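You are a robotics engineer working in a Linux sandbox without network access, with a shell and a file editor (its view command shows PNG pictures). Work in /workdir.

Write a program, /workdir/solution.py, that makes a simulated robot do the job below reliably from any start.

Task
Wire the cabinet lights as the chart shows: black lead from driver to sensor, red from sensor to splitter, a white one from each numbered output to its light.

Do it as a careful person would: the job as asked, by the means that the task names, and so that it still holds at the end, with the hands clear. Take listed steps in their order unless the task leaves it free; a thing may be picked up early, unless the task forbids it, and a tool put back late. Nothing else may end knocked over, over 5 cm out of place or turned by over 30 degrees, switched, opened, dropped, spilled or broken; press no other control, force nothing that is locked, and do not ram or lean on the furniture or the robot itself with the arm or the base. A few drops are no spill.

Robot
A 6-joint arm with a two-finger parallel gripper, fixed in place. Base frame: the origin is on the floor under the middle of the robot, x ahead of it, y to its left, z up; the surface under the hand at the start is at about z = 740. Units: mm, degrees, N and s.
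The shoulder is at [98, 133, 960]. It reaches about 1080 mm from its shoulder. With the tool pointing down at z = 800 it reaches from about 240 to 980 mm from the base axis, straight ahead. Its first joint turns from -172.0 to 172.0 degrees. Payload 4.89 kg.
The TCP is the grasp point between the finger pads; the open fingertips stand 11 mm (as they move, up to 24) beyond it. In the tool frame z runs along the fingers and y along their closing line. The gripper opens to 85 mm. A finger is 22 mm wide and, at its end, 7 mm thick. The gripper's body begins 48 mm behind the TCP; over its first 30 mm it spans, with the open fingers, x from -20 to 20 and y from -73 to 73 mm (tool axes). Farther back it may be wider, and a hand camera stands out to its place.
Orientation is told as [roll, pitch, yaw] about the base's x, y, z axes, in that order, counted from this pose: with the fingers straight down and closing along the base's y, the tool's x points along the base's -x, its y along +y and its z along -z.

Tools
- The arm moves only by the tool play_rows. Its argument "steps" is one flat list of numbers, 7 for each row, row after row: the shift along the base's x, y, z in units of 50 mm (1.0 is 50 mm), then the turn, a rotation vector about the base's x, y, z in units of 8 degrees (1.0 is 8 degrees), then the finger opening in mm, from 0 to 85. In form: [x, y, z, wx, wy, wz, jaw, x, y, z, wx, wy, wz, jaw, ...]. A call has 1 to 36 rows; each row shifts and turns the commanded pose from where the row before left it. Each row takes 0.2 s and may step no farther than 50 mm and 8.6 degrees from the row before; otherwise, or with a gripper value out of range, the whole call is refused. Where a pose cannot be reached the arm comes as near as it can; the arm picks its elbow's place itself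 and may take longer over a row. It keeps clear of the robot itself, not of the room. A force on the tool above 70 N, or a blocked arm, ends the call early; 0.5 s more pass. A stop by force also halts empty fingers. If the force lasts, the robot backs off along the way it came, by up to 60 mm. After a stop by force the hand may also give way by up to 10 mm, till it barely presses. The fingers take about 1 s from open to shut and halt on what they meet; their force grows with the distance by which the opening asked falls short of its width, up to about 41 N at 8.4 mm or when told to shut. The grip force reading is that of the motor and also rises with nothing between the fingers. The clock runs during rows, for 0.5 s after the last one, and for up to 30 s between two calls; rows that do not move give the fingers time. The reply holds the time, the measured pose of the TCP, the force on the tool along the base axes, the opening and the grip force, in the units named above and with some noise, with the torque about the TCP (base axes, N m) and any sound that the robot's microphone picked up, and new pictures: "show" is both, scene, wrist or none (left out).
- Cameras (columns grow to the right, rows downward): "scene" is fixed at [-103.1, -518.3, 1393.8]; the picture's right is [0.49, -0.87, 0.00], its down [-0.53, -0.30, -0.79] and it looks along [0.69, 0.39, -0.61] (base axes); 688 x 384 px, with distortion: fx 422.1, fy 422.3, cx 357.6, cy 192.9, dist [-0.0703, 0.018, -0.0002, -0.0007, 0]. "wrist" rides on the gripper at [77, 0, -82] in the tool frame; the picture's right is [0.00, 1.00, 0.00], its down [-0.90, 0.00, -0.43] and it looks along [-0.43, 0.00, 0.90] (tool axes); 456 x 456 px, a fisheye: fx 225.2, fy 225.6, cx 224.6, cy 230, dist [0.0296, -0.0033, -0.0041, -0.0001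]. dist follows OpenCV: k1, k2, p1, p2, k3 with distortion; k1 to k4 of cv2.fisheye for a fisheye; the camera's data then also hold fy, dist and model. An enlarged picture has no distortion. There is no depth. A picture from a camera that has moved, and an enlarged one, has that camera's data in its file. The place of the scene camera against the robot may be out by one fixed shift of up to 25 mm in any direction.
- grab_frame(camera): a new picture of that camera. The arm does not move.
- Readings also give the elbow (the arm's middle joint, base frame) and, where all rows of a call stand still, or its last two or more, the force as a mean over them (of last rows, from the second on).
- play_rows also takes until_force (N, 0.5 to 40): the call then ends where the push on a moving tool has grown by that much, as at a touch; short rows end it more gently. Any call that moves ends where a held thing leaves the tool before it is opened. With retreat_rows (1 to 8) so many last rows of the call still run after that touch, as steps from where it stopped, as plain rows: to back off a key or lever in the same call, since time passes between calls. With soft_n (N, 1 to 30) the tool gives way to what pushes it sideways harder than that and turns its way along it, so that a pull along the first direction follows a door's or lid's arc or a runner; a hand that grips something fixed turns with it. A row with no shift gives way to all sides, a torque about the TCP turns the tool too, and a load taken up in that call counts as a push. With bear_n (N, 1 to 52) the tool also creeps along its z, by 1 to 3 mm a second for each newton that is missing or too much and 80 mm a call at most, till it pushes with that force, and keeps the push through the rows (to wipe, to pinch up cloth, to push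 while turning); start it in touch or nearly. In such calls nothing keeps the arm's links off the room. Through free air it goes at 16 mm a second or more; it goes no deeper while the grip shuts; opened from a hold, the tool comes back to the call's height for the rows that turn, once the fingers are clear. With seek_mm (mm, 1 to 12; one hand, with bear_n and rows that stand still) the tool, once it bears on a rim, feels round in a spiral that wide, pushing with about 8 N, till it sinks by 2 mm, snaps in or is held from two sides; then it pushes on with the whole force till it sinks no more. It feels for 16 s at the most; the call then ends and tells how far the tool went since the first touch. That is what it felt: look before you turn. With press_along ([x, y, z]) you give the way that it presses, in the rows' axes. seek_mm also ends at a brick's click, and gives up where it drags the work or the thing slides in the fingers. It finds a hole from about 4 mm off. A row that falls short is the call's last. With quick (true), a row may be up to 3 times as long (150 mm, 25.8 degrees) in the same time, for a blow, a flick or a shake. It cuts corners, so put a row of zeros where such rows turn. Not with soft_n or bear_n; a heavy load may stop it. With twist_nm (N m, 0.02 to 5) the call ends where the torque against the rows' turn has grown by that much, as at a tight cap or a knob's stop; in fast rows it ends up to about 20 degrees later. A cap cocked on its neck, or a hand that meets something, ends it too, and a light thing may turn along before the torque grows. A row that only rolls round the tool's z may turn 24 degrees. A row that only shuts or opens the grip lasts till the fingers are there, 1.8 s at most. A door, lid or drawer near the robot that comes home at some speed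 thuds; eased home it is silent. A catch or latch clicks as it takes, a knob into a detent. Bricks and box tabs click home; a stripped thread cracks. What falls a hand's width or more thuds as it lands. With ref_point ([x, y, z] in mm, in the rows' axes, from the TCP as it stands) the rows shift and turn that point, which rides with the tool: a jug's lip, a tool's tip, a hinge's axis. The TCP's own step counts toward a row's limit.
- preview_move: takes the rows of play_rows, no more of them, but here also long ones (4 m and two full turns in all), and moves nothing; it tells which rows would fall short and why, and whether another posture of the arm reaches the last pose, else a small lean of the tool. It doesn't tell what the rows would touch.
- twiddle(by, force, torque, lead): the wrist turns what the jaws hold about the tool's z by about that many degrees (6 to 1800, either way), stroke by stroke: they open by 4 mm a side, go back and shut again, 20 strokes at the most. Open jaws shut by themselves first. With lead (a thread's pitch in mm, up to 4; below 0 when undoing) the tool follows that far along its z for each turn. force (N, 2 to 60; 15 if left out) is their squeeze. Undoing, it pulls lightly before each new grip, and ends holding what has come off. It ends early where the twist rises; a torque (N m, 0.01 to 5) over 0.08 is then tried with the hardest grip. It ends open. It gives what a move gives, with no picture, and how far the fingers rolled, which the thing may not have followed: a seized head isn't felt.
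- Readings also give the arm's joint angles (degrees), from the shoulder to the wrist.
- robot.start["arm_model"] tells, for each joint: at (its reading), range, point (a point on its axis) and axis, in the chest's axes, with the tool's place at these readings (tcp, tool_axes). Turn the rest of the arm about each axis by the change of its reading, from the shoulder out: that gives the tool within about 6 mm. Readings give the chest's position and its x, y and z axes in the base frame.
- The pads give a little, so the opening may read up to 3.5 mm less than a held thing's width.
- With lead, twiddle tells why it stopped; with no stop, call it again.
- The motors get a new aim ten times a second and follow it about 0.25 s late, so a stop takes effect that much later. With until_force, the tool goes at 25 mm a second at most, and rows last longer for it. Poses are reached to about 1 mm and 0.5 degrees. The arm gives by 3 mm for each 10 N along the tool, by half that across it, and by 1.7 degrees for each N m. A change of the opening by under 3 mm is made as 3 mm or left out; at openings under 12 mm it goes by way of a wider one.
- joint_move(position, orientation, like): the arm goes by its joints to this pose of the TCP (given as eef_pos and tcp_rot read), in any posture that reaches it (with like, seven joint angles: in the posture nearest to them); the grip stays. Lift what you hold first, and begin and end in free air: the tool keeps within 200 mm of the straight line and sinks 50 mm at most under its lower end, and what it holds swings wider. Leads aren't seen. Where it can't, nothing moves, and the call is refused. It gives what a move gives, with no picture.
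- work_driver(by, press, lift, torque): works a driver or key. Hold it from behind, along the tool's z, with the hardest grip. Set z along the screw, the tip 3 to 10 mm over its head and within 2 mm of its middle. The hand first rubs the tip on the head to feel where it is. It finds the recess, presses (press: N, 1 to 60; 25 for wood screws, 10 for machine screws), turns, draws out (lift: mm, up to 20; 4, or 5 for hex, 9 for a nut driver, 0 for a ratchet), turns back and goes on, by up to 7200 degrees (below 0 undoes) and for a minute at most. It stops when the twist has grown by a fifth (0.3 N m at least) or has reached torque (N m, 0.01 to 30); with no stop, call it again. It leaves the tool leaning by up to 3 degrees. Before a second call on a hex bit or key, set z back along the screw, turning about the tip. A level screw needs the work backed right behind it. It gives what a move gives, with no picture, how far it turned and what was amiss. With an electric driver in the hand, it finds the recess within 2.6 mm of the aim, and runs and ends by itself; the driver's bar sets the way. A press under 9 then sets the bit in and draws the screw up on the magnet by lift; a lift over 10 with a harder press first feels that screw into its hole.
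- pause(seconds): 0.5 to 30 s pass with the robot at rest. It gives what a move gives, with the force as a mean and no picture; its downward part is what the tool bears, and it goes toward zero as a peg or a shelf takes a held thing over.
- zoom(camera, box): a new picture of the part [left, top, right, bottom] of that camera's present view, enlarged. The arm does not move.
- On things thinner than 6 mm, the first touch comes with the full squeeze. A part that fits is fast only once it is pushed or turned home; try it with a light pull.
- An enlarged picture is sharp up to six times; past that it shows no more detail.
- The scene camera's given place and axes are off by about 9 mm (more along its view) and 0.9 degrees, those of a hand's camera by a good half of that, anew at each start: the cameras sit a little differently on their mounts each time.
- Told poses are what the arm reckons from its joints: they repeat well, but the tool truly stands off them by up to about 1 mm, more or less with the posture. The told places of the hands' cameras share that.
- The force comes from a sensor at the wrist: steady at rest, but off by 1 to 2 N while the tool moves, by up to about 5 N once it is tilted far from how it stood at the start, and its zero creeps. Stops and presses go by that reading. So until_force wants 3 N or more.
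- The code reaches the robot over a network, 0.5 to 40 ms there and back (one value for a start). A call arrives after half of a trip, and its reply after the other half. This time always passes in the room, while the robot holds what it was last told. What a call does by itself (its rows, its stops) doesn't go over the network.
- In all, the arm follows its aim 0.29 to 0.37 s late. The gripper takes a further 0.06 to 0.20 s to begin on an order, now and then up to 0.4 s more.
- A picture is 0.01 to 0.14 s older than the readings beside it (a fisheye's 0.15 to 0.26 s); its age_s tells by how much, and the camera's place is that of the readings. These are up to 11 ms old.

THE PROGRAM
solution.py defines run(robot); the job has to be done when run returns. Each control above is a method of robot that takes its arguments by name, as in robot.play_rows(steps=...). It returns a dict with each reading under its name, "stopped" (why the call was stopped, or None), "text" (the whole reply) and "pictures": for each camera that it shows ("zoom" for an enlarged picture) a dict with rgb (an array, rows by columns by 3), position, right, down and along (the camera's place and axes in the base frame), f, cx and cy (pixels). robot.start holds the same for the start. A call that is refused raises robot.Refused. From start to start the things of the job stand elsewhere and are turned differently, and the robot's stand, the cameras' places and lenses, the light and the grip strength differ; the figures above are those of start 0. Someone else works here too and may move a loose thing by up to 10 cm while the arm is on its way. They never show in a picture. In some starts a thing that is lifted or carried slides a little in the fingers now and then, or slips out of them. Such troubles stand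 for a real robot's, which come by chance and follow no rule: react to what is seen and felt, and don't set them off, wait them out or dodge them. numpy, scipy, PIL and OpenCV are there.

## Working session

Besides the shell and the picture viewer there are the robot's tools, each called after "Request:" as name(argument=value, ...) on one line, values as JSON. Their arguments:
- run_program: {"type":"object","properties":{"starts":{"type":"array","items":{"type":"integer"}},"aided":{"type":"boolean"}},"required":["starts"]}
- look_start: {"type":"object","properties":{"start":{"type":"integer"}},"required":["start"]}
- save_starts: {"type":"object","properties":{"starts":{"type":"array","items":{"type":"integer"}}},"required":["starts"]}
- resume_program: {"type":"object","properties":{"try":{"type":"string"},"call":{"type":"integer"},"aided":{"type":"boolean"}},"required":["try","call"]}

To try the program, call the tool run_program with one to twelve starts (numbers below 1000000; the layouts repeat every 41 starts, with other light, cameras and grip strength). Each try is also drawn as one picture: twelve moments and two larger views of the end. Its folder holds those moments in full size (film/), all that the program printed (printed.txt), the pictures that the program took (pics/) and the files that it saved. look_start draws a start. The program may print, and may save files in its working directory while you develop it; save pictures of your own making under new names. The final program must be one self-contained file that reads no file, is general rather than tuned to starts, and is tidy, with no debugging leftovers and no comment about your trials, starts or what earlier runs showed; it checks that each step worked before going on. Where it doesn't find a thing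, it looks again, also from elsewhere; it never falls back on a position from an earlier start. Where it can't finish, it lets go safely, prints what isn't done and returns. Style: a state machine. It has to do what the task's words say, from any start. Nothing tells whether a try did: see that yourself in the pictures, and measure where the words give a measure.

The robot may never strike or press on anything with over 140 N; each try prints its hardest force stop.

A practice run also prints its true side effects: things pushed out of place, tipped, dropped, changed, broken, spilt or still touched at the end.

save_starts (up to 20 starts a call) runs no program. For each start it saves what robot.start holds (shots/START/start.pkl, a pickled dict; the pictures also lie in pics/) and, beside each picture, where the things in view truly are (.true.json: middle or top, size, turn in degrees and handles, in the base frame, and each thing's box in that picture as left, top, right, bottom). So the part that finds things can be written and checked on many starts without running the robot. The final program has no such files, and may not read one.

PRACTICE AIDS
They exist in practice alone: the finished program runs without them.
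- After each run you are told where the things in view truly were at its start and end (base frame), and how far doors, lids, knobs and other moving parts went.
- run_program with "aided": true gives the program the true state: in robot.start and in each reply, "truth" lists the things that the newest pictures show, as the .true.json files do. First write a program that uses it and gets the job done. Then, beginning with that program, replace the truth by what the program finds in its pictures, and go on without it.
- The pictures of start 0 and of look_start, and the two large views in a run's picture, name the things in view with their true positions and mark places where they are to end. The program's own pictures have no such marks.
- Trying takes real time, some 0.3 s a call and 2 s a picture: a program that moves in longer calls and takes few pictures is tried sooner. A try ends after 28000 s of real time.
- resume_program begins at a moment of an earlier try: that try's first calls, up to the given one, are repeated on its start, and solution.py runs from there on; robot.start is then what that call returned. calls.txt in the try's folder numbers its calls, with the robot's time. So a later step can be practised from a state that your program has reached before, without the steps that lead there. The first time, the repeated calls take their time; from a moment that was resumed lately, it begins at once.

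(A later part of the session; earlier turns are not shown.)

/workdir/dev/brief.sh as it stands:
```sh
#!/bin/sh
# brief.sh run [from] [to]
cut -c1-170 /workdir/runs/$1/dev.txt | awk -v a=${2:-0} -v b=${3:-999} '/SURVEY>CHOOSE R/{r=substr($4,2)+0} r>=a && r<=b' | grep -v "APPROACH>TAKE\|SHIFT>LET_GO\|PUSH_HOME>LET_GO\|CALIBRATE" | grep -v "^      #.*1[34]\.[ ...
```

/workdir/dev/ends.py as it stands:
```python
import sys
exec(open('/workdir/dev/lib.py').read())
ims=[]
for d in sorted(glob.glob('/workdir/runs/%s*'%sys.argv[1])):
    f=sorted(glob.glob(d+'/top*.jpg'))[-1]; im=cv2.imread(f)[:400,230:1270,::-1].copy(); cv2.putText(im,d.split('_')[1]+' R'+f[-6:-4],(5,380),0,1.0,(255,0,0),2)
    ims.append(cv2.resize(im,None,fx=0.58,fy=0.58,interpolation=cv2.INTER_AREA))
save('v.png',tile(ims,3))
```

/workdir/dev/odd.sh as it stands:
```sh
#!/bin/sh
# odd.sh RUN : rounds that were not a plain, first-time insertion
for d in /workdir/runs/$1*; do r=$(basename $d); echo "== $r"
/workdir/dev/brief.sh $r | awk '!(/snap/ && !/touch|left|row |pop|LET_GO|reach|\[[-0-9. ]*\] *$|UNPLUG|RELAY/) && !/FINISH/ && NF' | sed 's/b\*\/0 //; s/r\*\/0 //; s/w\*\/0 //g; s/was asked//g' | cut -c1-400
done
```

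```bash
cd /workdir; ls runs | tail -3; dev/odd.sh 024 | cut -c1-360; python dev/ends.py 024
```

```text
024_start173
024_start174
024_start175
== 024_start164
#360 637s R10 w0.75/117 w0.92/125 ; light 2 UNPLUG | flanks w [535. -13.] h90 c0.0 j26 g0.0 a-4,0 ; TAKE>UNPLUG w13.9 z57.0 ; #365 [534.7 -70.1 56.6] [0.9 1.1 0.2] 13.9 pop  ; HOIST>LAY exp [100, -170] hang [105, 0, -30] ; #400 [534.8 -17.1 57.3] [ -1.1 -14.2 3.1] 13.9 snap 
== 024_start165
== 024_start166
#59 92s R2 b0.78/111 r0.94/127 w0.89/124 w0.91/126 w0.77/37 w0.83/91 ; driver out UNPLUG | flanks b [ 0. -13.] h90 c0.0 j26 g0.0 a-4,0 ; TAKE>UNPLUG w13.9 z56.0 ; #64 [ -0.7 -71.4 56.2] [-0.6 0.2 -0.1] 13.9 pop  ; HOIST>LAY exp [90, -155] hang [90, 0, -30] ; #86 [ -0.7 -16.7 56. ] [ 5. -16.3 3. ] 13.9 snap 
== 024_start167
#126 200s R4 r0.84/121 w0.58/109 w0.78/120 w0.88/124 w0.78/119 ; splitter in | flanks r [ 293. -140.] h64 c2.1 j26 g5.5 a-2,0 ; APPROACH>SURVEY [ 293.3 -139.7] h64
#133 210s R5 r0.42/100 w0.56/108 w0.78/120 w0.88/124 w0.77/119 ; splitter in | flanks r [ 293. -139.] h62 c3.5 j26 g5.5 a-8,0 ; APPROACH>SURVEY [ 293.3 -139.1] h62
#140 220s R6 r0.21/90 w0.57/108 w0.78/120 w0.78/119 w0.88/124 ; CHOOSE>SURVEY LOOK c5.3
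#145 228s R7 r0.20/87 w0.51/105 w0.78/22 w0.74/117 w0.87/123 ; splitter in | flanks r [ 296. -139.] h78 c5.3 j26 g5.5 a-2,0 ; APPROACH>SURVEY [ 296.3 -139. ] h78
#152 239s R8 r0.10/82 w0.52/106 w0.78/27 w0.75/117 w0.87/123 ; splitter in | flanks r [ 297. -139.] h78 c5.9 j26 g5.5 a-8,0 ; APPROACH>SURVEY [ 296.5 -139. ] h78
#159 250s R9 r0.05/80 w0.51/106 w0.77/17 w0.74/117 w0.87/123 ; CHOOSE>SURVEY LOOK c8.4
#164 259s R10 r0.06/81 w0.58/108 w0.72/116 w0.80/120 w0.92/127 ; splitter in | flanks r [ 290. -140.] h51 c7.8 j26 g5.5 a-5,0 ; APPROACH>SURVEY [ 290.1 -139.7] h51
#171 269s R11 r0.03/79 w0.72/116 w0.57/108 w0.80/120 w0.92/126 ; sensor out UNPLUG | flanks r [120. -13.] h90 c0.0 j26 g0.0 a-4,0 ; TAKE>UNPLUG w14.0 z55.8 ; #176 [119.9 -70.5 55.6] [ 0.6 0.2 -0.4] 14.0 pop  ; HOIST>LAY exp [285, -185] hang [90, 0, -30] ; #200 [119.7 -17. 55.3] [ 4.2 -15.6 1. ] 14.0 snap 
#466 796s R19 w0.00/999 ; CHOOSE>SURVEY LOOK c10.5
#471 801s R20 w0.00/999 ; CHOOSE>SURVEY LOOK c10.4
#476 807s R21 w0.00/999 ; CHOOSE>SURVEY LOOK c11.1
#481 812s R22 w0.00/999 ; CHOOSE>SURVEY LOOK c10.4
#486 817s R23 w0.00/999 ; light 1 RELAY | flanks w [-10. -30.] h-179 c10.4 j26 g1.0 a12,0 (0, -18, 15) ; TAKE>HOIST w14.8 z31.5 ; HOIST>LAY exp [15, -200] hang [105, 0, -30] ; LAY>LET_GO ; #519 [ 442.2 -125.7 32.3] [0.6 0.5 1.5] 14.4 22: touch 
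== 024_start168
#61 96s R2 b0.64/91 r0.95/127 w0.87/123 w0.75/117 w0.92/126 w0.88/124 ; CHOOSE>SURVEY LOOK none
#66 102s R3 b0.67/93 r0.93/126 w0.82/121 w0.89/125 w0.78/16 w0.78/119 ; CHOOSE>SURVEY LOOK none
#71 111s R4 b0.00/999 r0.95/127 w0.78/119 w0.90/125 w0.91/125 w0.84/122 ; driver out UNPLUG | flanks b [ 0. -13.] h90 c0.0 j26 g0.0 a-4,0 (0.0, np.float64(10.0), 0.0) ; TAKE>UNPLUG w13.9 z56.3 ; #76 [ 3.5 -72.4 56.6] [-0.3 0.5 -0.3] 13.9 pop  ; HOIST>LAY exp [135, -170] hang [90, 0, -30] ; #99 [ 3.9 -17.5 56.6] [ 2. -8.2 1.4] 13.9 snap 
== 024_start169
#128 213s R4 r0.88/123 w0.92/29 w0.77/116 w0.81/38 w0.89/29 ; splitter in | flanks r [ 278. -156.] h61 c0.9 j26 g5.5 a-2,0 ; APPROACH>SURVEY [ 277.6 -155.9] h61
#135 222s R5 r0.44/101 w0.92/33 w0.75/110 w0.79/39 w0.89/33 ; splitter in | flanks r [ 277. -155.] h61 c2.5 j26 g1.0 a-2,0 (0, -18, 0) ; APPROACH>SURVEY [ 277.4 -155.1] h61
#142 232s R6 r0.22/90 w0.92/31 w0.76/111 w0.80/40 w0.89/31 ; splitter in | flanks r [ 277. -155.] h61 c3.5 j26 g5.5 a-8,0 ; APPROACH>SURVEY [ 276.9 -155.4] h61
#149 242s R7 r0.11/85 w0.92/30 w0.76/111 w0.81/40 w0.89/30 ; CHOOSE>SURVEY LOOK c5.3
#154 249s R8 r0.11/83 w0.86/37 w0.68/111 w0.77/39 w0.81/37 ; splitter in | flanks r [ 281. -155.] h75 c4.3 j26 g2.0 a-2,0 ; APPROACH>SURVEY [ 280.6 -154.7] h75
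#161 259s R9 r0.05/80 w0.87/36 w0.71/114 w0.76/40 w0.82/36 ; splitter in | flanks r [ 281. -155.] h75 c5.9 j26 g2.0 a-2,0 (0, 0, -22) ; APPROACH>SURVEY [ 280.6 -154.7] h75
#168 270s R10 r0.03/79 w0.86/36 w0.71/112 w0.77/39 w0.82/36 ; sensor out UNPLUG | flanks r [120. -13.] h90 c0.0 j26 g0.0 a-4,0 ; TAKE>UNPLUG w14.0 z56.0 ; #173 [120.3 -71.8 55.9] [-0.6 0.5 -0.2] 14.0 pop  ; HOIST>LAY exp [210, -155] hang [90, 0, -30] ; #195 [119.7 -17.4 56.2] [ 0.1 -9.7 1.4] 14.0 snap 
== 024_start170
#311 519s R9 w0.77/119 w0.80/118 ; light 2 | flanks w [ 92. -175.] h-61 c1.3 j26 g1.0 a-2,0 (0, -18, 0) ; TAKE>HOIST w15.6 z30.9 ; #326 [ 312.5 -178.7 588.2] [-1.5 0.1 -1.1] 14.8 3: touch  ; HOIST>LET_GO ; #336 [ 99.2 -170.2 33.1] [-0. 0.5 0.7] 14.0 5: touch  ; #340 [ 107.6 -165.3 170.2] [-0.4 0.1 0.1] 24.0 thud 
== 024_start171
#352 635s R10 w0.94/127 w0.89/119 ; light 2 UNPLUG | flanks w [535. -13.] h90 c0.0 j26 g0.0 a-4,0 ; TAKE>UNPLUG w14.1 z55.7 ; #357 [534.7 -70.3 55.8] [-0.6 0.7 -0.4] 14.1 pop  ; HOIST>LAY exp [160, -215] hang [90, 0, -30] ; #391 [535.2 -15.9 55.8] [ 0.5 -13.8 2.6] 14.1 snap 
== 024_start172
#60 92s R2 b0.79/112 r0.94/127 w0.75/117 w0.87/118 w0.88/118 w0.86/123 ; CHOOSE>SURVEY LOOK none
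#65 99s R3 b0.83/114 r0.88/125 w0.00/94 w0.91/96 w0.87/94 w0.77/95 ; CHOOSE>SURVEY LOOK none
#70 106s R4 b0.64/105 r0.93/127 w0.74/117 w0.90/120 w0.83/120 w0.90/125 ; driver out UNPLUG | flanks b [ 0. -13.] h90 c0.0 j26 g0.0 a-4,0 ; TAKE>UNPLUG w14.0 z56.7 ; #75 [ 0.4 -71.7 56.7] [ 0.3 -0.3 0.1] 14.0 pop  ; HOIST>LAY exp [90, -125] hang [90, 0, -30] ; #97 [ 0.2 -16.3 57. ] [ 5. -14.4 2.2] 14.0 snap 
== 024_start173
#225 378s R7 w0.75/21 w0.93/126 w0.81/40 ; light 3 RELAY | ends w [ 78. -135.] h176 c2.3 j36 g9.0 a0,0 (90, 0, 0) ; APPROACH>SURVEY [ 78.1 -134.7] h176
#307 532s R10 w0.75/35 w0.92/119 ; light 2 RELAY | ends w [ 78. -135.] h176 c2.5 j36 g9.0 a0,0 (90, 0, 0) ; APPROACH>SURVEY [ 78.2 -135. ] h176
#314 550s R11 w0.75/83 w0.92/118 ; light 2 RELAY | ends w [ 78. -138.] h-4 c3.7 j36 g9.0 a0,-3 (90, 0, 0) ; APPROACH>SURVEY [ 77.7 -138.4] h-4
== 024_start174
#62 97s R2 b0.84/122 r0.83/121 w0.81/121 w0.86/123 w0.84/122 w0.90/125 ; driver out UNPLUG | flanks b [ 0. -13.] h90 c0.0 j26 g0.0 a-4,0 ; TAKE>UNPLUG w14.0 z57.6 ; #67 [ -0.2 -71.8 57.2] [ 0.3 -0.3 1.3] 14.0 pop  ; HOIST>LAY exp [150, -140] hang [90, 0, -30] ; #91 [ 0.6 -17. 56.7] [ 3.5 -14.1 1.8] 14.0 snap 
#319 554s R9 w0.86/123 w0.65/110 w0.91/119 ; output 3 | flanks w [ 179. -190.] h-160 c2.1 j26 g5.5 a-2,0 ; TAKE>SWING w14.0 z28.8 ; #347 [ 179.9 -188.4 35. ] [-0.5 -1. 2.2] 14.0 2: touch  ; #348 [ 179.7 -188.4 34.9] [-0.3 -1.1 1.3] 14.0 2: touch 
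#356 633s R10 w0.86/123 w0.65/111 w0.77/110 ; output 3 | flanks w [ 183. -186.] h-168 c3.3 j26 g5.5 a-2,0 ; TAKE>SWING w14.0 z28.6 ; #384 [ 184.6 -184.6 38. ] [-1. -1.6 2. ] 14.0 2: touch  ; #385 [ 185.2 -185.6 38.1] [-0.8 -1.2 2.1] 14.0 3: touch 
#393 710s R11 w0.86/123 w0.66/111 w0.81/113 ; output 3 | flanks w [ 186. -187.] h-172 c4.6 j26 g5.5 a-5,0 ; TAKE>SWING w14.0 z29.4 ; #421 [ 190.3 -186.1 42.3] [-0.6 -1.7 3.4] 14.0 2: touch  ; #422 [ 190.5 -186.4 42.5] [-0.3 -1.9 2.8] 14.0 2: touch 
#430 787s R12 w0.86/123 w0.66/111 w0.89/118 ; CHOOSE>SURVEY LOOK c6.3
#435 794s R13 w0.91/125 w0.58/104 w0.86/114 ; output 3 | flanks w [ 188. -189.] h-179 c5.9 j26 g5.5 a-8,0 ; TAKE>SWING w14.0 z30.0 ; #463 [ 192.2 -189.3 41.5] [-0.7 -1.1 3.4] 14.0 2: touch  ; #464 [ 192.5 -189.6 41.6] [-0.4 -1. 3.3] 14.0 2: touch 
#472 871s R14 w0.90/125 w0.58/103 w0.83/113 ; CHOOSE>SURVEY LOOK c7.5
#477 879s R15 w0.73/116 w0.70/17 w0.79/23 ; output 3 | flanks w [ 185. -190.] h170 c6.9 j26 g5.5 a-2,0 ; TAKE>SWING w14.0 z30.4
#514 957s R16 w0.71/114 w0.74/117 w0.85/117 ; light 3 UNPLUG | flanks w [620. -13.] h90 c0.0 j26 g0.0 a-4,0 ; TAKE>UNPLUG w14.0 z55.6 ; #519 [619.7 -71.6 55.1] [ 0.1 -0.1 0.4] 14.0 pop  ; HOIST>LAY exp [245, -215] hang [90, 0, -30] ; #553 [620.4 -16.1 55.8] [ 1.8 -17.2 4.4] 14.0 snap 
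== 024_start175
#61 94s R2 b0.75/115 r0.92/126 w0.91/125 w0.93/126 w0.80/120 w0.93/126 ; driver out UNPLUG | flanks b [ 0. -13.] h90 c0.0 j26 g0.0 a-4,0 (0.0, np.float64(25.0), 0.0) ; TAKE>UNPLUG w14.0 z55.3 ; #66 [ 9. -72.4 55.1] [-0.7 0.1 -0.2] 14.0 pop  ; HOIST>LAY exp [165, -110] hang [90, 0, -30] ; #89 [ 8.2 -17.1 55.3] [ 1.3 -14.7 1.7] 14.0 snap 
```

View /workdir/dev/v.png

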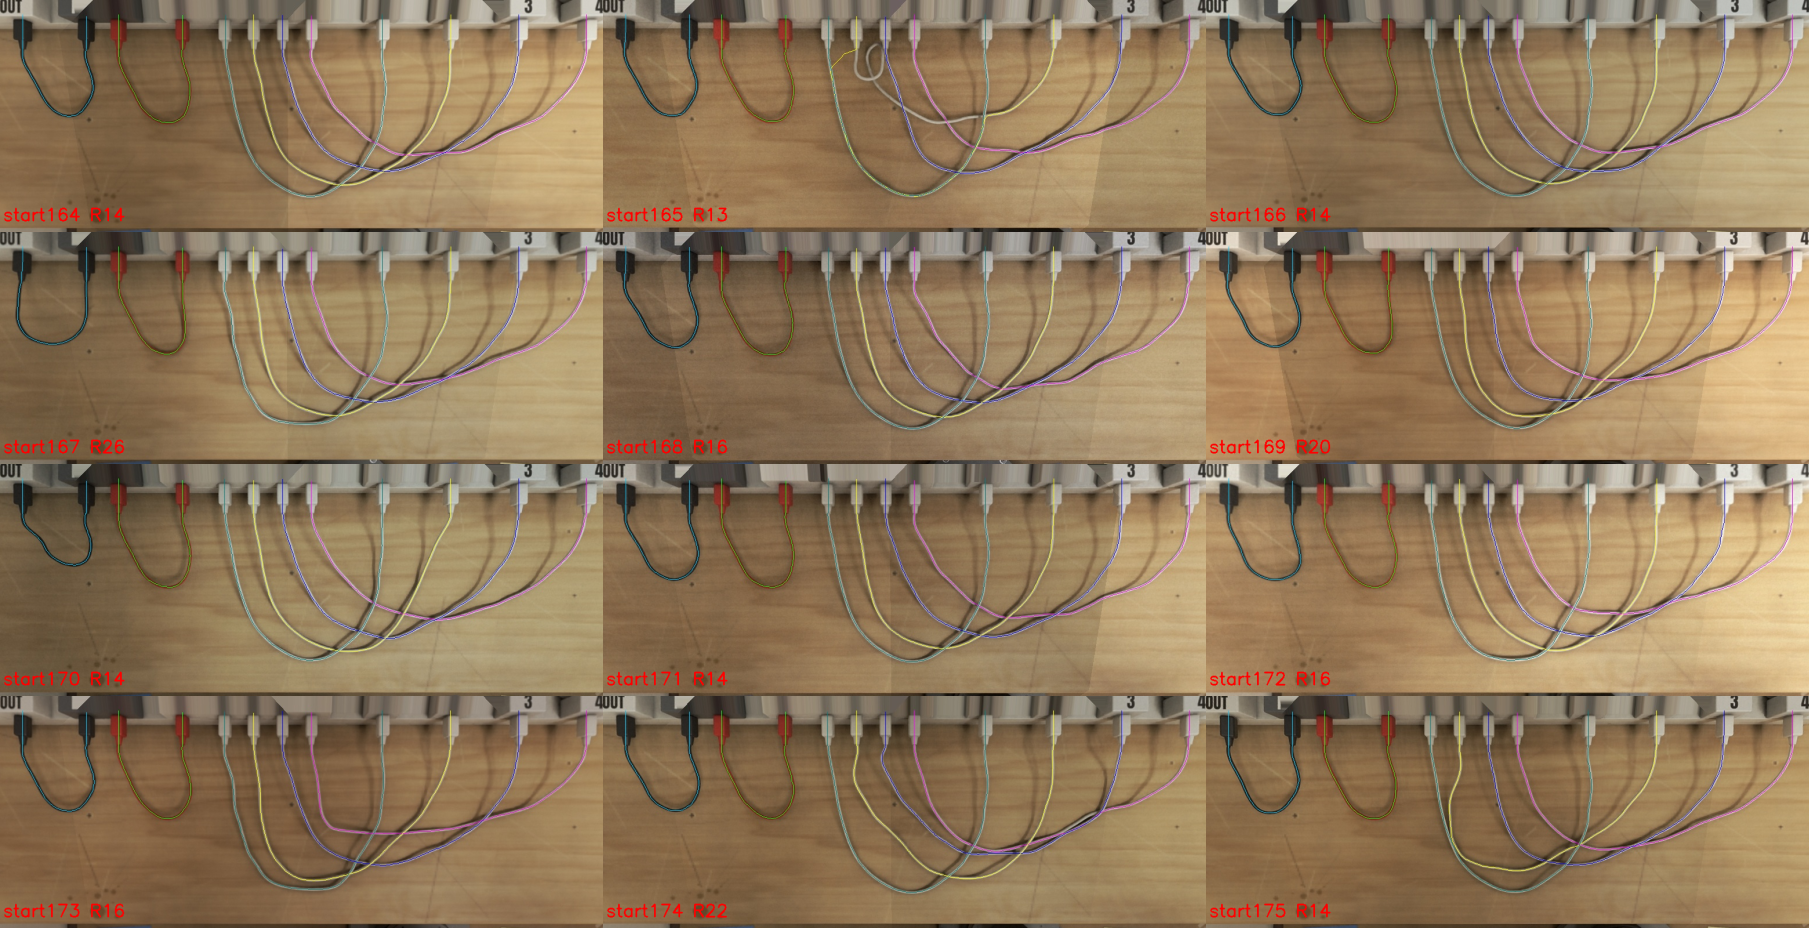

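```bash
cd /workdir; wc -l src/*.py; cat src/a_head.py src/g_job.py
```

```text
  190 src/a_head.py
   90 src/b_rail.py
  247 src/c_leads.py
  148 src/e_hand.py
  266 src/f_plan.py
  377 src/g_job.py
   14 src/z_collect.py
   69 src/z_dev.py
 1401 total
"""Wire the cabinet lights: twelve barrel plugs go into the sockets of a rail.

Positions are kept in the rail frame: the origin is on the table under the driver's socket,
x runs along the rail towards the lights, y points into the sockets and z is up (mm, degrees).
"""
import itertools
from collections import Counter
from dataclasses import dataclass, replace
from enum import Enum, auto
from functools import lru_cache

import cv2
import numpy as np
from scipy.optimize import least_squares
from scipy.spatial import cKDTree
from scipy.spatial.distance import cdist
from scipy.spatial.transform import Rotation

# The rail and its sockets.
TABLE_Z = 740.0
SOCKET_Z = 37.5
SOCKET_X = {
    "driver out": 0.0, "sensor in": 80.0, "sensor out": 120.0, "splitter in": 200.0,
    "output 1": 253.0, "output 2": 289.0, "output 3": 325.0, "output 4": 361.0,
    "light 1": 450.0, "light 2": 535.0, "light 3": 620.0, "light 4": 705.0,
}
RAIL_ENDS = (-115.0, 775.0)
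RAIL_HEIGHT = 60.0
FACING = 90.0
TABLE_EDGE = -272.0

# The leads.
COLOURS = ("black", "red", "white")
CABLE_LENGTH = {"black": 212.0, "red": 235.0, "white": 500.0}
CABLE_Z = 2.0
PLUG_Z = 7.0
BODY = 13.0
SLEEVE = 23.0
HANG = 78.0
CHART = [("black", "driver out", "sensor in"), ("red", "sensor out", "splitter in"),
         *(("white", f"light {n}", f"output {n}") for n in (4, 3, 2, 1))]

# The hand.
ARM_ROOT = np.array([60.0, 0.0, 960.0])
MAST = np.array([-183.0, -111.0, 0.0])
BITE = 19.0
HOVER = 80.0
CARRY_Z = 58.0
SURVEY_EYES = np.array([[340.0, -120.0, 400.0], [220.0, -125.0, 380.0], [470.0, -125.0, 380.0]])
SIGHTING_STATIONS = [
    ((290, -130, 260), 90, [(190, 370), (440, 630), (-10, 210)]),
    ((380, -100, 210), 150, [(240, 460)]),
    ((580, -85, 180), 90, [(440, 540), (610, 710)]),
    ((230, -100, 210), 30, [(190, 370)]),
    ((130, -85, 180), 90, [(-10, 10), (190, 300)]),
]
STANCES = np.array(list(itertools.product(range(-180, 180, 15), range(-36, 37, 12), range(-75, 31, 15))), float)
MOST_ROUNDS = 45

UP = np.array([0.0, 0.0, 1.0])
FAR_AWAY = np.array([-1e4, 1e4, 99.0, 0.0])
TOOL_DOWN = np.diag([-1.0, 1.0, -1.0])


# ---------------------------------------------------------------- geometry

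def unit(degrees):
    """Level unit vector with this heading."""
    angle = np.radians(degrees)
    return np.stack([np.cos(angle), np.sin(angle), np.zeros_like(angle)], axis=-1)


def heading_of(vector):
    return np.degrees(np.arctan2(vector[..., 1], vector[..., 0]))


def wrap(degrees):
    return (degrees + 180.0) % 360.0 - 180.0


def ramp(values, low, high):
    return np.clip((values - low) / (high - low), 0.0, 1.0)


def nearest(points, things):
    """The level distance from each point to the nearest of the things."""
    return cKDTree(things[:, :2]).query(points[..., :2])[0]


def attitude(angles):
    """Rotation by heading, then roll about that heading, then pitch (nose down is positive)."""
    return Rotation.from_euler("ZXY", angles, degrees=True).as_matrix()


def tool_axes(angles):
    return attitude(angles) @ TOOL_DOWN


@dataclass
class Frame:
    """A level frame on the table, given by its origin and heading in the base frame."""
    x: float = 0.0
    y: float = 0.0
    heading: float = 0.0
    z: float = TABLE_Z

    @property
    def axes(self):
        return attitude([self.heading, 0.0, 0.0])

    def to_base(self, points):
        return np.asarray(points, float) @ self.axes.T + [self.x, self.y, self.z]

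    def from_base(self, points):
        return (np.asarray(points, float) - [self.x, self.y, self.z]) @ self.axes


@dataclass
class View:
    """A picture with its camera; the rows of `axes` are right, down and along."""
    rgb: np.ndarray
    position: np.ndarray
    axes: np.ndarray
    focal: np.ndarray
    centre: np.ndarray
    model: str
    dist: np.ndarray

    @classmethod
    def of(cls, picture):
        u, _, vt = np.linalg.svd(np.array([picture[k] for k in ("right", "down", "along")], float))
        return cls(np.asarray(picture["rgb"]), np.array(picture["position"], float), u @ vt,
                   np.array([picture["f"], picture.get("fy", picture["f"])], float),
                   np.array([picture["cx"], picture["cy"]], float) - 0.5,
                   picture.get("model", "pinhole"), np.array(picture.get("dist", []), float))

    def seated(self, mount):
        """The view with its mounting error (shift and turn in camera axes) taken out."""
        turn = Rotation.from_rotvec(mount[3:], degrees=True).as_matrix()
        return replace(self, position=self.position + mount[:3] @ self.axes, axes=turn.T @ self.axes)

    def within(self, frame):
        return replace(self, position=frame.from_base(self.position), axes=self.axes @ frame.axes)

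    def project(self, points):
        q = (np.asarray(points, float) - self.position) @ self.axes.T
        k = self.dist
        if self.model == "fisheye":
            r = np.maximum(np.hypot(q[..., 0], q[..., 1]), 1e-9)
            t = np.arctan2(r, q[..., 2])
            scale = t * np.polyval([k[3], k[2], k[1], k[0], 1.0], t * t) / r
        else:
            scale = 1.0 / np.maximum(q[..., 2], 1e-3)
            if len(k):
                r2 = np.minimum((q[..., 0] ** 2 + q[..., 1] ** 2) * scale ** 2, 2.0)
                scale = scale * np.polyval([k[4], k[1], k[0], 1.0], r2)
        return q[..., :2] * scale[..., None] * self.focal + self.centre

    def locate(self, pixels, z):
        """The points at height z that these pixels of an undistorted picture show."""
        flat = (np.asarray(pixels, float) - self.centre) / self.focal
        rays = flat @ self.axes[:2] + self.axes[2]
        return self.position + rays * ((z - self.position[2]) / rays[..., 2])[..., None]

    def margin(self, pixels):
        """How far these pixels lie inside the picture."""
        height, width = self.rgb.shape[:2]
        x, y = pixels[..., 0], pixels[..., 1]
        inside = np.minimum(np.minimum(x, width - 1 - x), np.minimum(y, height - 1 - y))
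        if self.model == "fisheye":
            inside = np.minimum(inside, 0.53 * width - np.hypot(x - self.centre[0], y - self.centre[1]))
        return inside

    def sample(self, points, image=None):
        """The picture (or an image made from it) on a grid of points, and each one's margin."""
        pixels = np.clip(self.project(points), -1e4, 1e4).astype(np.float32)
        image = self.rgb if image is None else image
        values = cv2.remap(image, pixels, None, cv2.INTER_LINEAR, borderMode=cv2.BORDER_REPLICATE)
        return values, self.margin(pixels)


def level_grid(xs, ys, z):
    x, y = np.meshgrid(xs, ys)
    return np.stack([x, y, np.full_like(x, z)], axis=-1)


def blur(image, sigma):
    return cv2.GaussianBlur(image, (0, 0), sigma)


# ---------------------------------------------------------------- the job

class State(Enum):
    FIND_RAIL = auto()
    CALIBRATE = auto()
    SURVEY = auto()
    CHOOSE = auto()
    APPROACH = auto()
    TAKE = auto()
    UNPLUG = auto()
    HOIST = auto()
    LAY = auto()
    SWING = auto()
    LINE_UP = auto()
    PUSH_HOME = auto()
    LET_GO = auto()
    PRESS_AGAIN = auto()
    FINISH = auto()
    DONE = auto()


class Job:
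    """The state machine; each state is a method that returns the next state."""

    def __init__(self, robot):
        self.hand = Hand(robot)
        self.guesses = rail_candidates(View.of(robot.start["pictures"]["scene"]))
        self.searches = self.rounds = 0
        self.seated = set()         # the sockets that have their plugs
        self.spots = {}             # socket: where the tails of the leads laid towards it were put
        self.bystanders = []        # the plugs that lay on the table when the last lead was taken up
        self.close_looks = []       # (plug as surveyed, plug as seen from close by or None)
        self.attempts = []          # tool positions of the holds tried since a plug last went in
        self.tried = Counter()      # other set-backs since then
        self.way_back = []          # the tool's poses since the held lead last lay at ease
        self.bench = self.hold = self.socket = self.grip = self.spot = self.legs = None

    def run(self):
        state = State.FIND_RAIL
        while state is not State.DONE:
            state = getattr(self, state.name.lower())()

    def find_rail(self):
        """Look at the most likely place of the rail from above."""
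        hand = self.hand
        hand.move(hand.aim * [1, 1, 0] + max(hand.aim[2], 340.0) * UP)
        self.searches += 1
        if not self.guesses or self.searches > 8:
            print("The rail was not found.")
            return State.FINISH
        guess = self.guesses.pop(0)[1]
        hand.rail, hand.mount = guess, np.zeros(6)
        hand.look_from(SURVEY_EYES[0])
        score, hand.rail = rail_candidates(hand.wide())[0]
        if score < 1.2:
            return State.FIND_RAIL
        if np.linalg.norm(guess.from_base(hand.rail.to_base(SURVEY_EYES[0])) - SURVEY_EYES[0]) > 100.0:
            self.guesses.insert(0, (score, hand.rail))
            return State.FIND_RAIL
        return State.CALIBRATE

    def calibrate(self):
        """Sight the sockets from several sides, for the rail's place and the camera's seat."""
        hand, sightings = self.hand, []
        for eye, heading, spans in SIGHTING_STATIONS:
            hand.look_from(np.array(eye, float), heading)
            for left, right in spans:
                slack, depths = (15.0, [0.0]) if sightings else (30.0, [0.0, -12.0, 12.0, -24.0, 24.0, -36.0, 36.0])
                view = hand.zoom([[x, 0, z] for x in (left - slack, right + slack) for z in (20, 55)])
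                pixels = max((find_sockets(hand.corrected(view), slack, y) for y in depths), key=len)
                if len(pixels) >= (1 if sightings else 4):
                    sightings.append((view, pixels))
                    hand.rail, hand.mount, misses = fit_rail(sightings, hand.rail)
            if not sightings:
                return State.FIND_RAIL
        return State.SURVEY if np.sum(misses < 1.0) >= 18 else State.FIND_RAIL

    def survey(self):
        """Look over the whole table and work out which plugs belong together."""
        hand = self.hand
        self.rounds += 1
        if self.rounds > MOST_ROUNDS:
            return State.FINISH
        hand.jaw = 60.0
        eye = SURVEY_EYES[self.tried["look"] % len(SURVEY_EYES)]
        if not hand.look_from(eye, pitch=13.0) and np.linalg.norm(hand.camera().position - eye) > 60.0:
            self.rise()
            return State.SURVEY
        views = [hand.corrected(hand.zoom(level_grid([x, x + 290.0], [TABLE_EDGE, 0.0], 0.0)))
                 for x in (-250.0, 40.0, 330.0, 620.0)]
        top = top_view(views, (-250.0, TABLE_EDGE - 6), (910.0, 6.0), 0.5)
        plugs = [plug for colour in COLOURS for plug in self.read_leads(top, colour)]
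        self.bench = Bench(hand, top, plugs, self.attempts)
        return State.CHOOSE

    def lying_plugs(self, top, colour, seated):
        """What may be lying plugs of this colour, put right by the looks from close by."""
        shadows = [top.locate(top.project(plug.at(-6.0)), PLUG_Z) for plug in seated]
        lying = [plug for plug in find_plugs(top, colour)
                 if plug.at(SLEEVE)[1] < 5.0 and all(np.linalg.norm(plug.position - s) > 15.0 for s in shadows)]
        for plug, (surveyed, seen) in itertools.product(lying, self.close_looks):
            if surveyed.colour == colour and np.linalg.norm(plug.position - surveyed.position) < 10.0:
                plug.reverse = None
                if seen:
                    plug.position, plug.heading = seen.position, seen.heading
                else:
                    plug.score *= 0.5
        return sorted(lying, key=lambda plug: -plug.score)

    def surcharge(self, anchor, tail):
        """What speaks against this lying plug being the tail of that seated one."""
        if anchor.socket not in self.spots:
            return 0.0
        unmoved = any(np.linalg.norm(tail.position - plug.position) < 4.0 for plug in self.bystanders)
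        miss = np.linalg.norm(tail.position - self.spots[anchor.socket][-1])
        return 12.0 * np.log1p((miss / 40.0) ** 2) + 60.0 * unmoved

    def read_leads(self, top, colour):
        """The plugs of one colour, seated or lying, each with its mate and cable."""
        links = [link for c, *link in CHART if c == colour]
        seated = {s: Plug.seated(colour, s) for link in links for s in link if s in self.seated}
        for socket, plug in list(seated.items()):
            if top.sample(plug.at(-np.arange(14.0, 24.0))[None])[0][..., :3].sum(axis=-1).mean() < 0.4:
                del seated[socket]
                self.seated.remove(socket)
        lying = self.lying_plugs(top, colour, seated.values())[:2 * len(links) - len(seated) + 2]
        costs, wired = cable_costs(top, colour), []
        taken = np.zeros_like(costs)
        for first, second in ([seated.pop(s) for s in link] for link in links if set(link) <= set(seated)):
            ways = follow_cable(top, costs, first, [second])
            first.mate, second.mate = second, first
            first.cable = ways.get(second, ways[None])[1]
            second.cable = first.cable[::-1]
            cv2.polylines(taken, [top.project(first.cable).round().astype(np.int32)], False, 0.6, 9)
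            wired += [first, second]
        return wired + pair_up(top, np.maximum(costs, taken), list(seated.values()) + lying,
                               len(links) - len(wired) // 2, self.surcharge)

    def choose(self):
        """Decide on the next hold: the tail of a lead that is half done, or else a loose lead.

        Where a tail is in doubt or cannot be taken, its lead is unplugged and laid anew.
        """
        bench, looks = self.bench, self.tried["look"]
        if self.hand.popped:
            return State.PRESS_AGAIN
        colour, *sockets = next((link for link in CHART if not set(link[1:]) <= self.seated), [None])
        if not sockets:
            return State.FINISH
        self.socket = next(socket for socket in sockets if socket not in self.seated)
        anchor = next((plug for plug in bench.plugs if plug.socket in sockets), None)
        if not anchor:
            self.hold = bench.first_hold(colour, self.socket)
        else:
            self.hold = bench.seating_hold(anchor.mate, self.socket) if anchor.margin > 20.0 else None
        if self.hold and self.hold.cost < 5.0 + 1.5 * looks:
            return State.APPROACH
        if anchor and looks >= 2:
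            self.hold, self.socket = bench.seated_hold(anchor, sockets[0]), sockets[0]
            return State.APPROACH
        self.tried["look"] += 1
        return State.SURVEY if looks < 8 else State.FINISH

    def approach(self):
        """Hover over the hold and see from close by where it is now."""
        hand, hold = self.hand, self.hold
        position, angles = hold.pose()
        self.attempts.append(position)
        hover = position - HOVER * tool_axes(angles)[:, 2]
        hand.settle(hover, angles, jaw=hold.jaw)
        if np.linalg.norm(hand.position - hover) > 15.0:
            return State.SURVEY
        if hold.plug.socket:
            return State.TAKE
        low, high = hold.point[:2] - 42.0, hold.point[:2] + 42.0
        view = hand.corrected(hand.zoom(level_grid([low[0], high[0]], [low[1], high[1]], 0.0)))
        top = top_view([view], low, high, 0.5)
        if hold.kind is Grasp.CABLE:
            across = hold.point + np.arange(-5.0, 5.1, 0.5)[:, None] * unit(hold.heading + 90)
            cover = top.sample(across[None])[0][0, :, COLOURS.index(hold.plug.colour)]
            if cover.sum() < 3.0:
                return State.SURVEY
            hold.point = cover @ across / cover.sum()
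            return State.TAKE
        seen = next((plug for plug in find_plugs(top, hold.plug.colour)
                     if plug.score > 0.6 and np.linalg.norm(plug.position - hold.point) < 12.0), None)
        if seen and seen.reverse and seen.reverse.score > seen.score - 0.05:
            seen = min(seen, seen.reverse, key=lambda plug: abs(wrap(plug.heading - hold.heading)))
        if not seen or abs(wrap(seen.heading - hold.heading)) > 25.0:
            self.close_looks.append((hold.plug, seen))
            return State.SURVEY
        hold.point, hold.heading = seen.position, seen.heading
        return State.TAKE

    def take(self):
        """Lower the fingers by feel, close them and check by the width what they hold."""
        hand, hold = self.hand, self.hold
        position, angles = hold.pose()
        down = tool_axes(angles)[:, 2]
        self.grip = None
        hand.settle(position - 45.0 * down, angles, step=20.0)
        hand.move(position + 4.0 * (hold.kind is not Grasp.FLANKS) * down, angles, step=4.0, until_force=4.0)
        if (position - hand.position) @ down > 3.0:
            return State.LET_GO
        hand.move(jaw=0.0, rest=1)
        if not self.holding():
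            return State.LET_GO
        self.grip = (hand.position - hold.point) @ hand.axes
        self.close_looks.clear()
        self.way_back.clear()
        if hold.plug.socket:
            return State.UNPLUG
        return State.SWING if hold.plug.mate.socket else State.HOIST

    def holding(self):
        return abs(self.hand.width - self.hold.kind.value) < 2.5

    def held_point(self):
        return self.hand.position - self.hand.axes @ self.grip

    def draw(self, point, angles=None):
        """Carry the held part of a lead to this point by feel; tell whether it came without a tug."""
        hand = self.hand
        angles = hand.angles if angles is None else angles
        self.way_back.append((hand.aim, hand.angles))
        hand.move(point + tool_axes(angles) @ self.grip, angles, step=15.0,
                  until_force=min(7.0 + 3.0 * self.tried["tug"], 19.0))
        self.tried["tug"] += bool(hand.reading["stopped"])
        return self.holding() and not hand.reading["stopped"]

    def lift(self, height):
        return self.draw(self.held_point() - height * self.hand.axes[:, 2] + [0, -3, 0])

    def unplug(self):
        """Pull the held plug straight out of its socket."""
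        hand = self.hand
        hand.move(hand.aim + [0, -55, 0], step=3.0, rest=2)
        if not self.holding() or self.held_point()[1] > -55.0:
            self.grip = None
            return State.LET_GO
        self.seated.remove(self.hold.plug.socket)
        hand.popped = False
        return State.HOIST

    def hoist(self):
        """Draw the lead up, out from among the others, until it hangs free."""
        if not self.lift(65.0):
            return State.LET_GO
        spots, costs = self.bench.tail_spots(self.hold, self.socket, self.spots.get(self.socket, ()))
        route = Route(self.hand, self.hold, self.grip)
        self.spot, self.legs = route.plan(self.held_point(), self.hold, self.socket, spots, costs)
        return State.LAY if all(self.draw(*pose) for pose in self.legs[0]) else State.LET_GO

    def lay(self):
        """Set the hanging lead's tail on its spot and lay the cable from there towards the socket."""
        hand = self.hand
        self.way_back.clear()
        for leg in self.legs[1:]:
            hand.move(rest=6)
            for point, angles in leg:
                hand.move(point + tool_axes(angles) @ self.grip, angles, step=15.0, turn=4.0)
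                if not self.holding():
                    return State.LET_GO
        if self.hold.seat is None:
            return State.LET_GO
        self.spots.setdefault(self.socket, []).append(self.spot)
        self.bystanders = [plug for plug in self.bench.plugs if not plug.socket]
        return State.LINE_UP

    def swing(self):
        """Bring the tail of a lead round to its socket, low over the table."""
        hold, corner = self.hold, self.bench.corner(self.hold.plug, self.socket)
        clear = np.array([hold.point[0], min(hold.point[1], corner[1]), CARRY_Z])
        arrived = self.lift(25.0) and self.draw(clear, self.hand.angles * [1, 0, 1]) and self.draw(corner, hold.seat)
        return State.LINE_UP if arrived else State.LET_GO

    def line_up(self):
        """Bring the plug, turned the right way, to just in front of its socket."""
        mouth = np.array([SOCKET_X[self.socket], -BODY - 24.0, SOCKET_Z + 2.0])
        arrived = self.draw(mouth + [0, -26, 18], self.hold.seat) and self.draw(mouth)
        return State.PUSH_HOME if arrived and np.linalg.norm(self.held_point() - mouth) < 8.0 else State.LET_GO

    def push_home(self):
        """Feel for the socket with the pin, then push harder step by step until the plug snaps home."""
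        hand = self.hand
        home = [SOCKET_X[self.socket], -BODY, SOCKET_Z] + tool_axes(hand.angles) @ self.grip
        down = tool_axes(hand.angles * [1, 1, 0])[:, 2]
        hand.settle()
        hand.settle(home + [0, -15, 0], step=8.0)
        free, felt = hand.force, {}
        for offset in (0.0, -4.0, 4.0, -8.0, 8.0):
            hand.move(home + offset * down + [0, -15, 0], step=8.0)
            hand.move(home + offset * down + [0, -4, 0], step=4.0, rest=2)
            felt[offset] = (free - hand.force)[1]
            if felt[offset] < 9.0 or "snap" in hand.heard:
                break
            hand.move(home + offset * down + [0, -15, 0], step=8.0)
        else:
            offset = min(felt, key=lambda offset: felt[offset] + 0.5 * abs(offset))
            hand.move(home + offset * down + [0, -15, 0], step=8.0)
        for beyond in np.arange(2.0, 24.0, 3.0):
            if "snap" in hand.heard or (free - hand.force)[1] > 50.0 or not self.holding():
                break
            hand.move(home + offset * down + [0, beyond, 0], step=4.0, rest=2)
        if "snap" not in hand.heard:
            hand.move(home + offset * down + [0, -65, 0], step=8.0)
            return State.LET_GO
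        hand.move(hand.aim + [0, 2, 0], step=4.0, rest=2)
        hand.move(hand.position - [0, 0.5, 0], step=4.0)
        self.seated.add(self.socket)
        self.spots = {socket: spots for socket, spots in self.spots.items() if socket == self.socket}
        self.attempts.clear()
        self.tried.clear()
        self.grip = None
        return State.LET_GO

    def let_go(self):
        """Take back and lay down what is still in the air, open the fingers a little and draw them straight out."""
        hand, hold = self.hand, self.hold
        if self.grip is not None and self.holding():
            for position, angles in reversed(self.way_back):
                hand.move(position, angles, step=15.0, until_force=12.0)
            spot = self.held_point()
            spot[1:] = np.clip(spot[1], TABLE_EDGE + 15.0, -12.0), min(hold.point[2], PLUG_Z) + 1.0
            angles = np.array([hand.angles[0], *hold.tilt[1:]])
            for _ in range(8):
                if not hand.reaches(spot + tool_axes(angles) @ self.grip, angles):
                    spot[0] += 25.0 * np.sign(SURVEY_EYES[0, 0] - spot[0])
            hand.move(spot + tool_axes(angles) @ self.grip, angles, step=4.0, until_force=4.0)
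        hand.move(jaw=max(hold.jaw - 2.0, hand.width + 7.0), rest=1)
        if self.socket in self.seated:
            hand.move(hand.aim - 30.0 * hand.axes[:, 2], step=15.0)
            hand.move(hand.aim * [1, 1, 0] + 140.0 * UP)
        else:
            hand.move(hand.aim - 30.0 * hand.axes[:, 2], step=15.0, until_force=5.0)
            self.rise()
        return State.SURVEY

    def press_again(self):
        """A plug has been heard to come out: take each one that is still in a socket and push it home."""
        hand = self.hand
        for plug in [plug for plug in self.bench.plugs if plug.socket]:
            hold = self.bench.seated_hold(plug, plug.socket)
            position, angles = hold.pose()
            down = tool_axes(angles)[:, 2]
            hand.settle(position - HOVER * down, angles, jaw=hold.jaw)
            if hand.move(position, angles, step=4.0, until_force=5.0):
                hand.move(jaw=0.0, rest=1)
                if abs(hand.width - hold.kind.value) < 4.0:
                    hand.move(position + [0, 24, 0], step=2.0, until_force=40.0)
                    hand.move(hand.position - [0, 0.5, 0], step=4.0)
                hand.move(jaw=hold.jaw, rest=1)
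            hand.move(hand.aim - 30.0 * down, step=15.0, until_force=5.0)
            self.rise()
        hand.popped = False
        return State.SURVEY

    def rise(self):
        """Draw the open hand up by feel; where a lead hangs on a finger, give it slack and try again."""
        hand = self.hand
        for heading in (90, 180, 0, 270, 90, 0):
            if hand.move(hand.aim * [1, 1, 0] + max(hand.aim[2], 170.0) * UP, step=20.0, until_force=6.0):
                return
            hand.move(hand.aim + 25.0 * unit(heading) - 10.0 * UP, step=5.0, until_force=6.0)

    def finish(self):
        """Leave the hand high above the table and tell what is not done."""
        hand = self.hand
        hand.move(hand.aim * [1, 1, 0] + max(hand.aim[2], 250.0) * UP, jaw=60.0)
        for colour, first, second in CHART:
            if not {first, second} <= self.seated:
                print(f"Not done: the {colour} lead between {first} and {second}.")
        return State.DONE


def run(robot):
    Job(robot).run()
```

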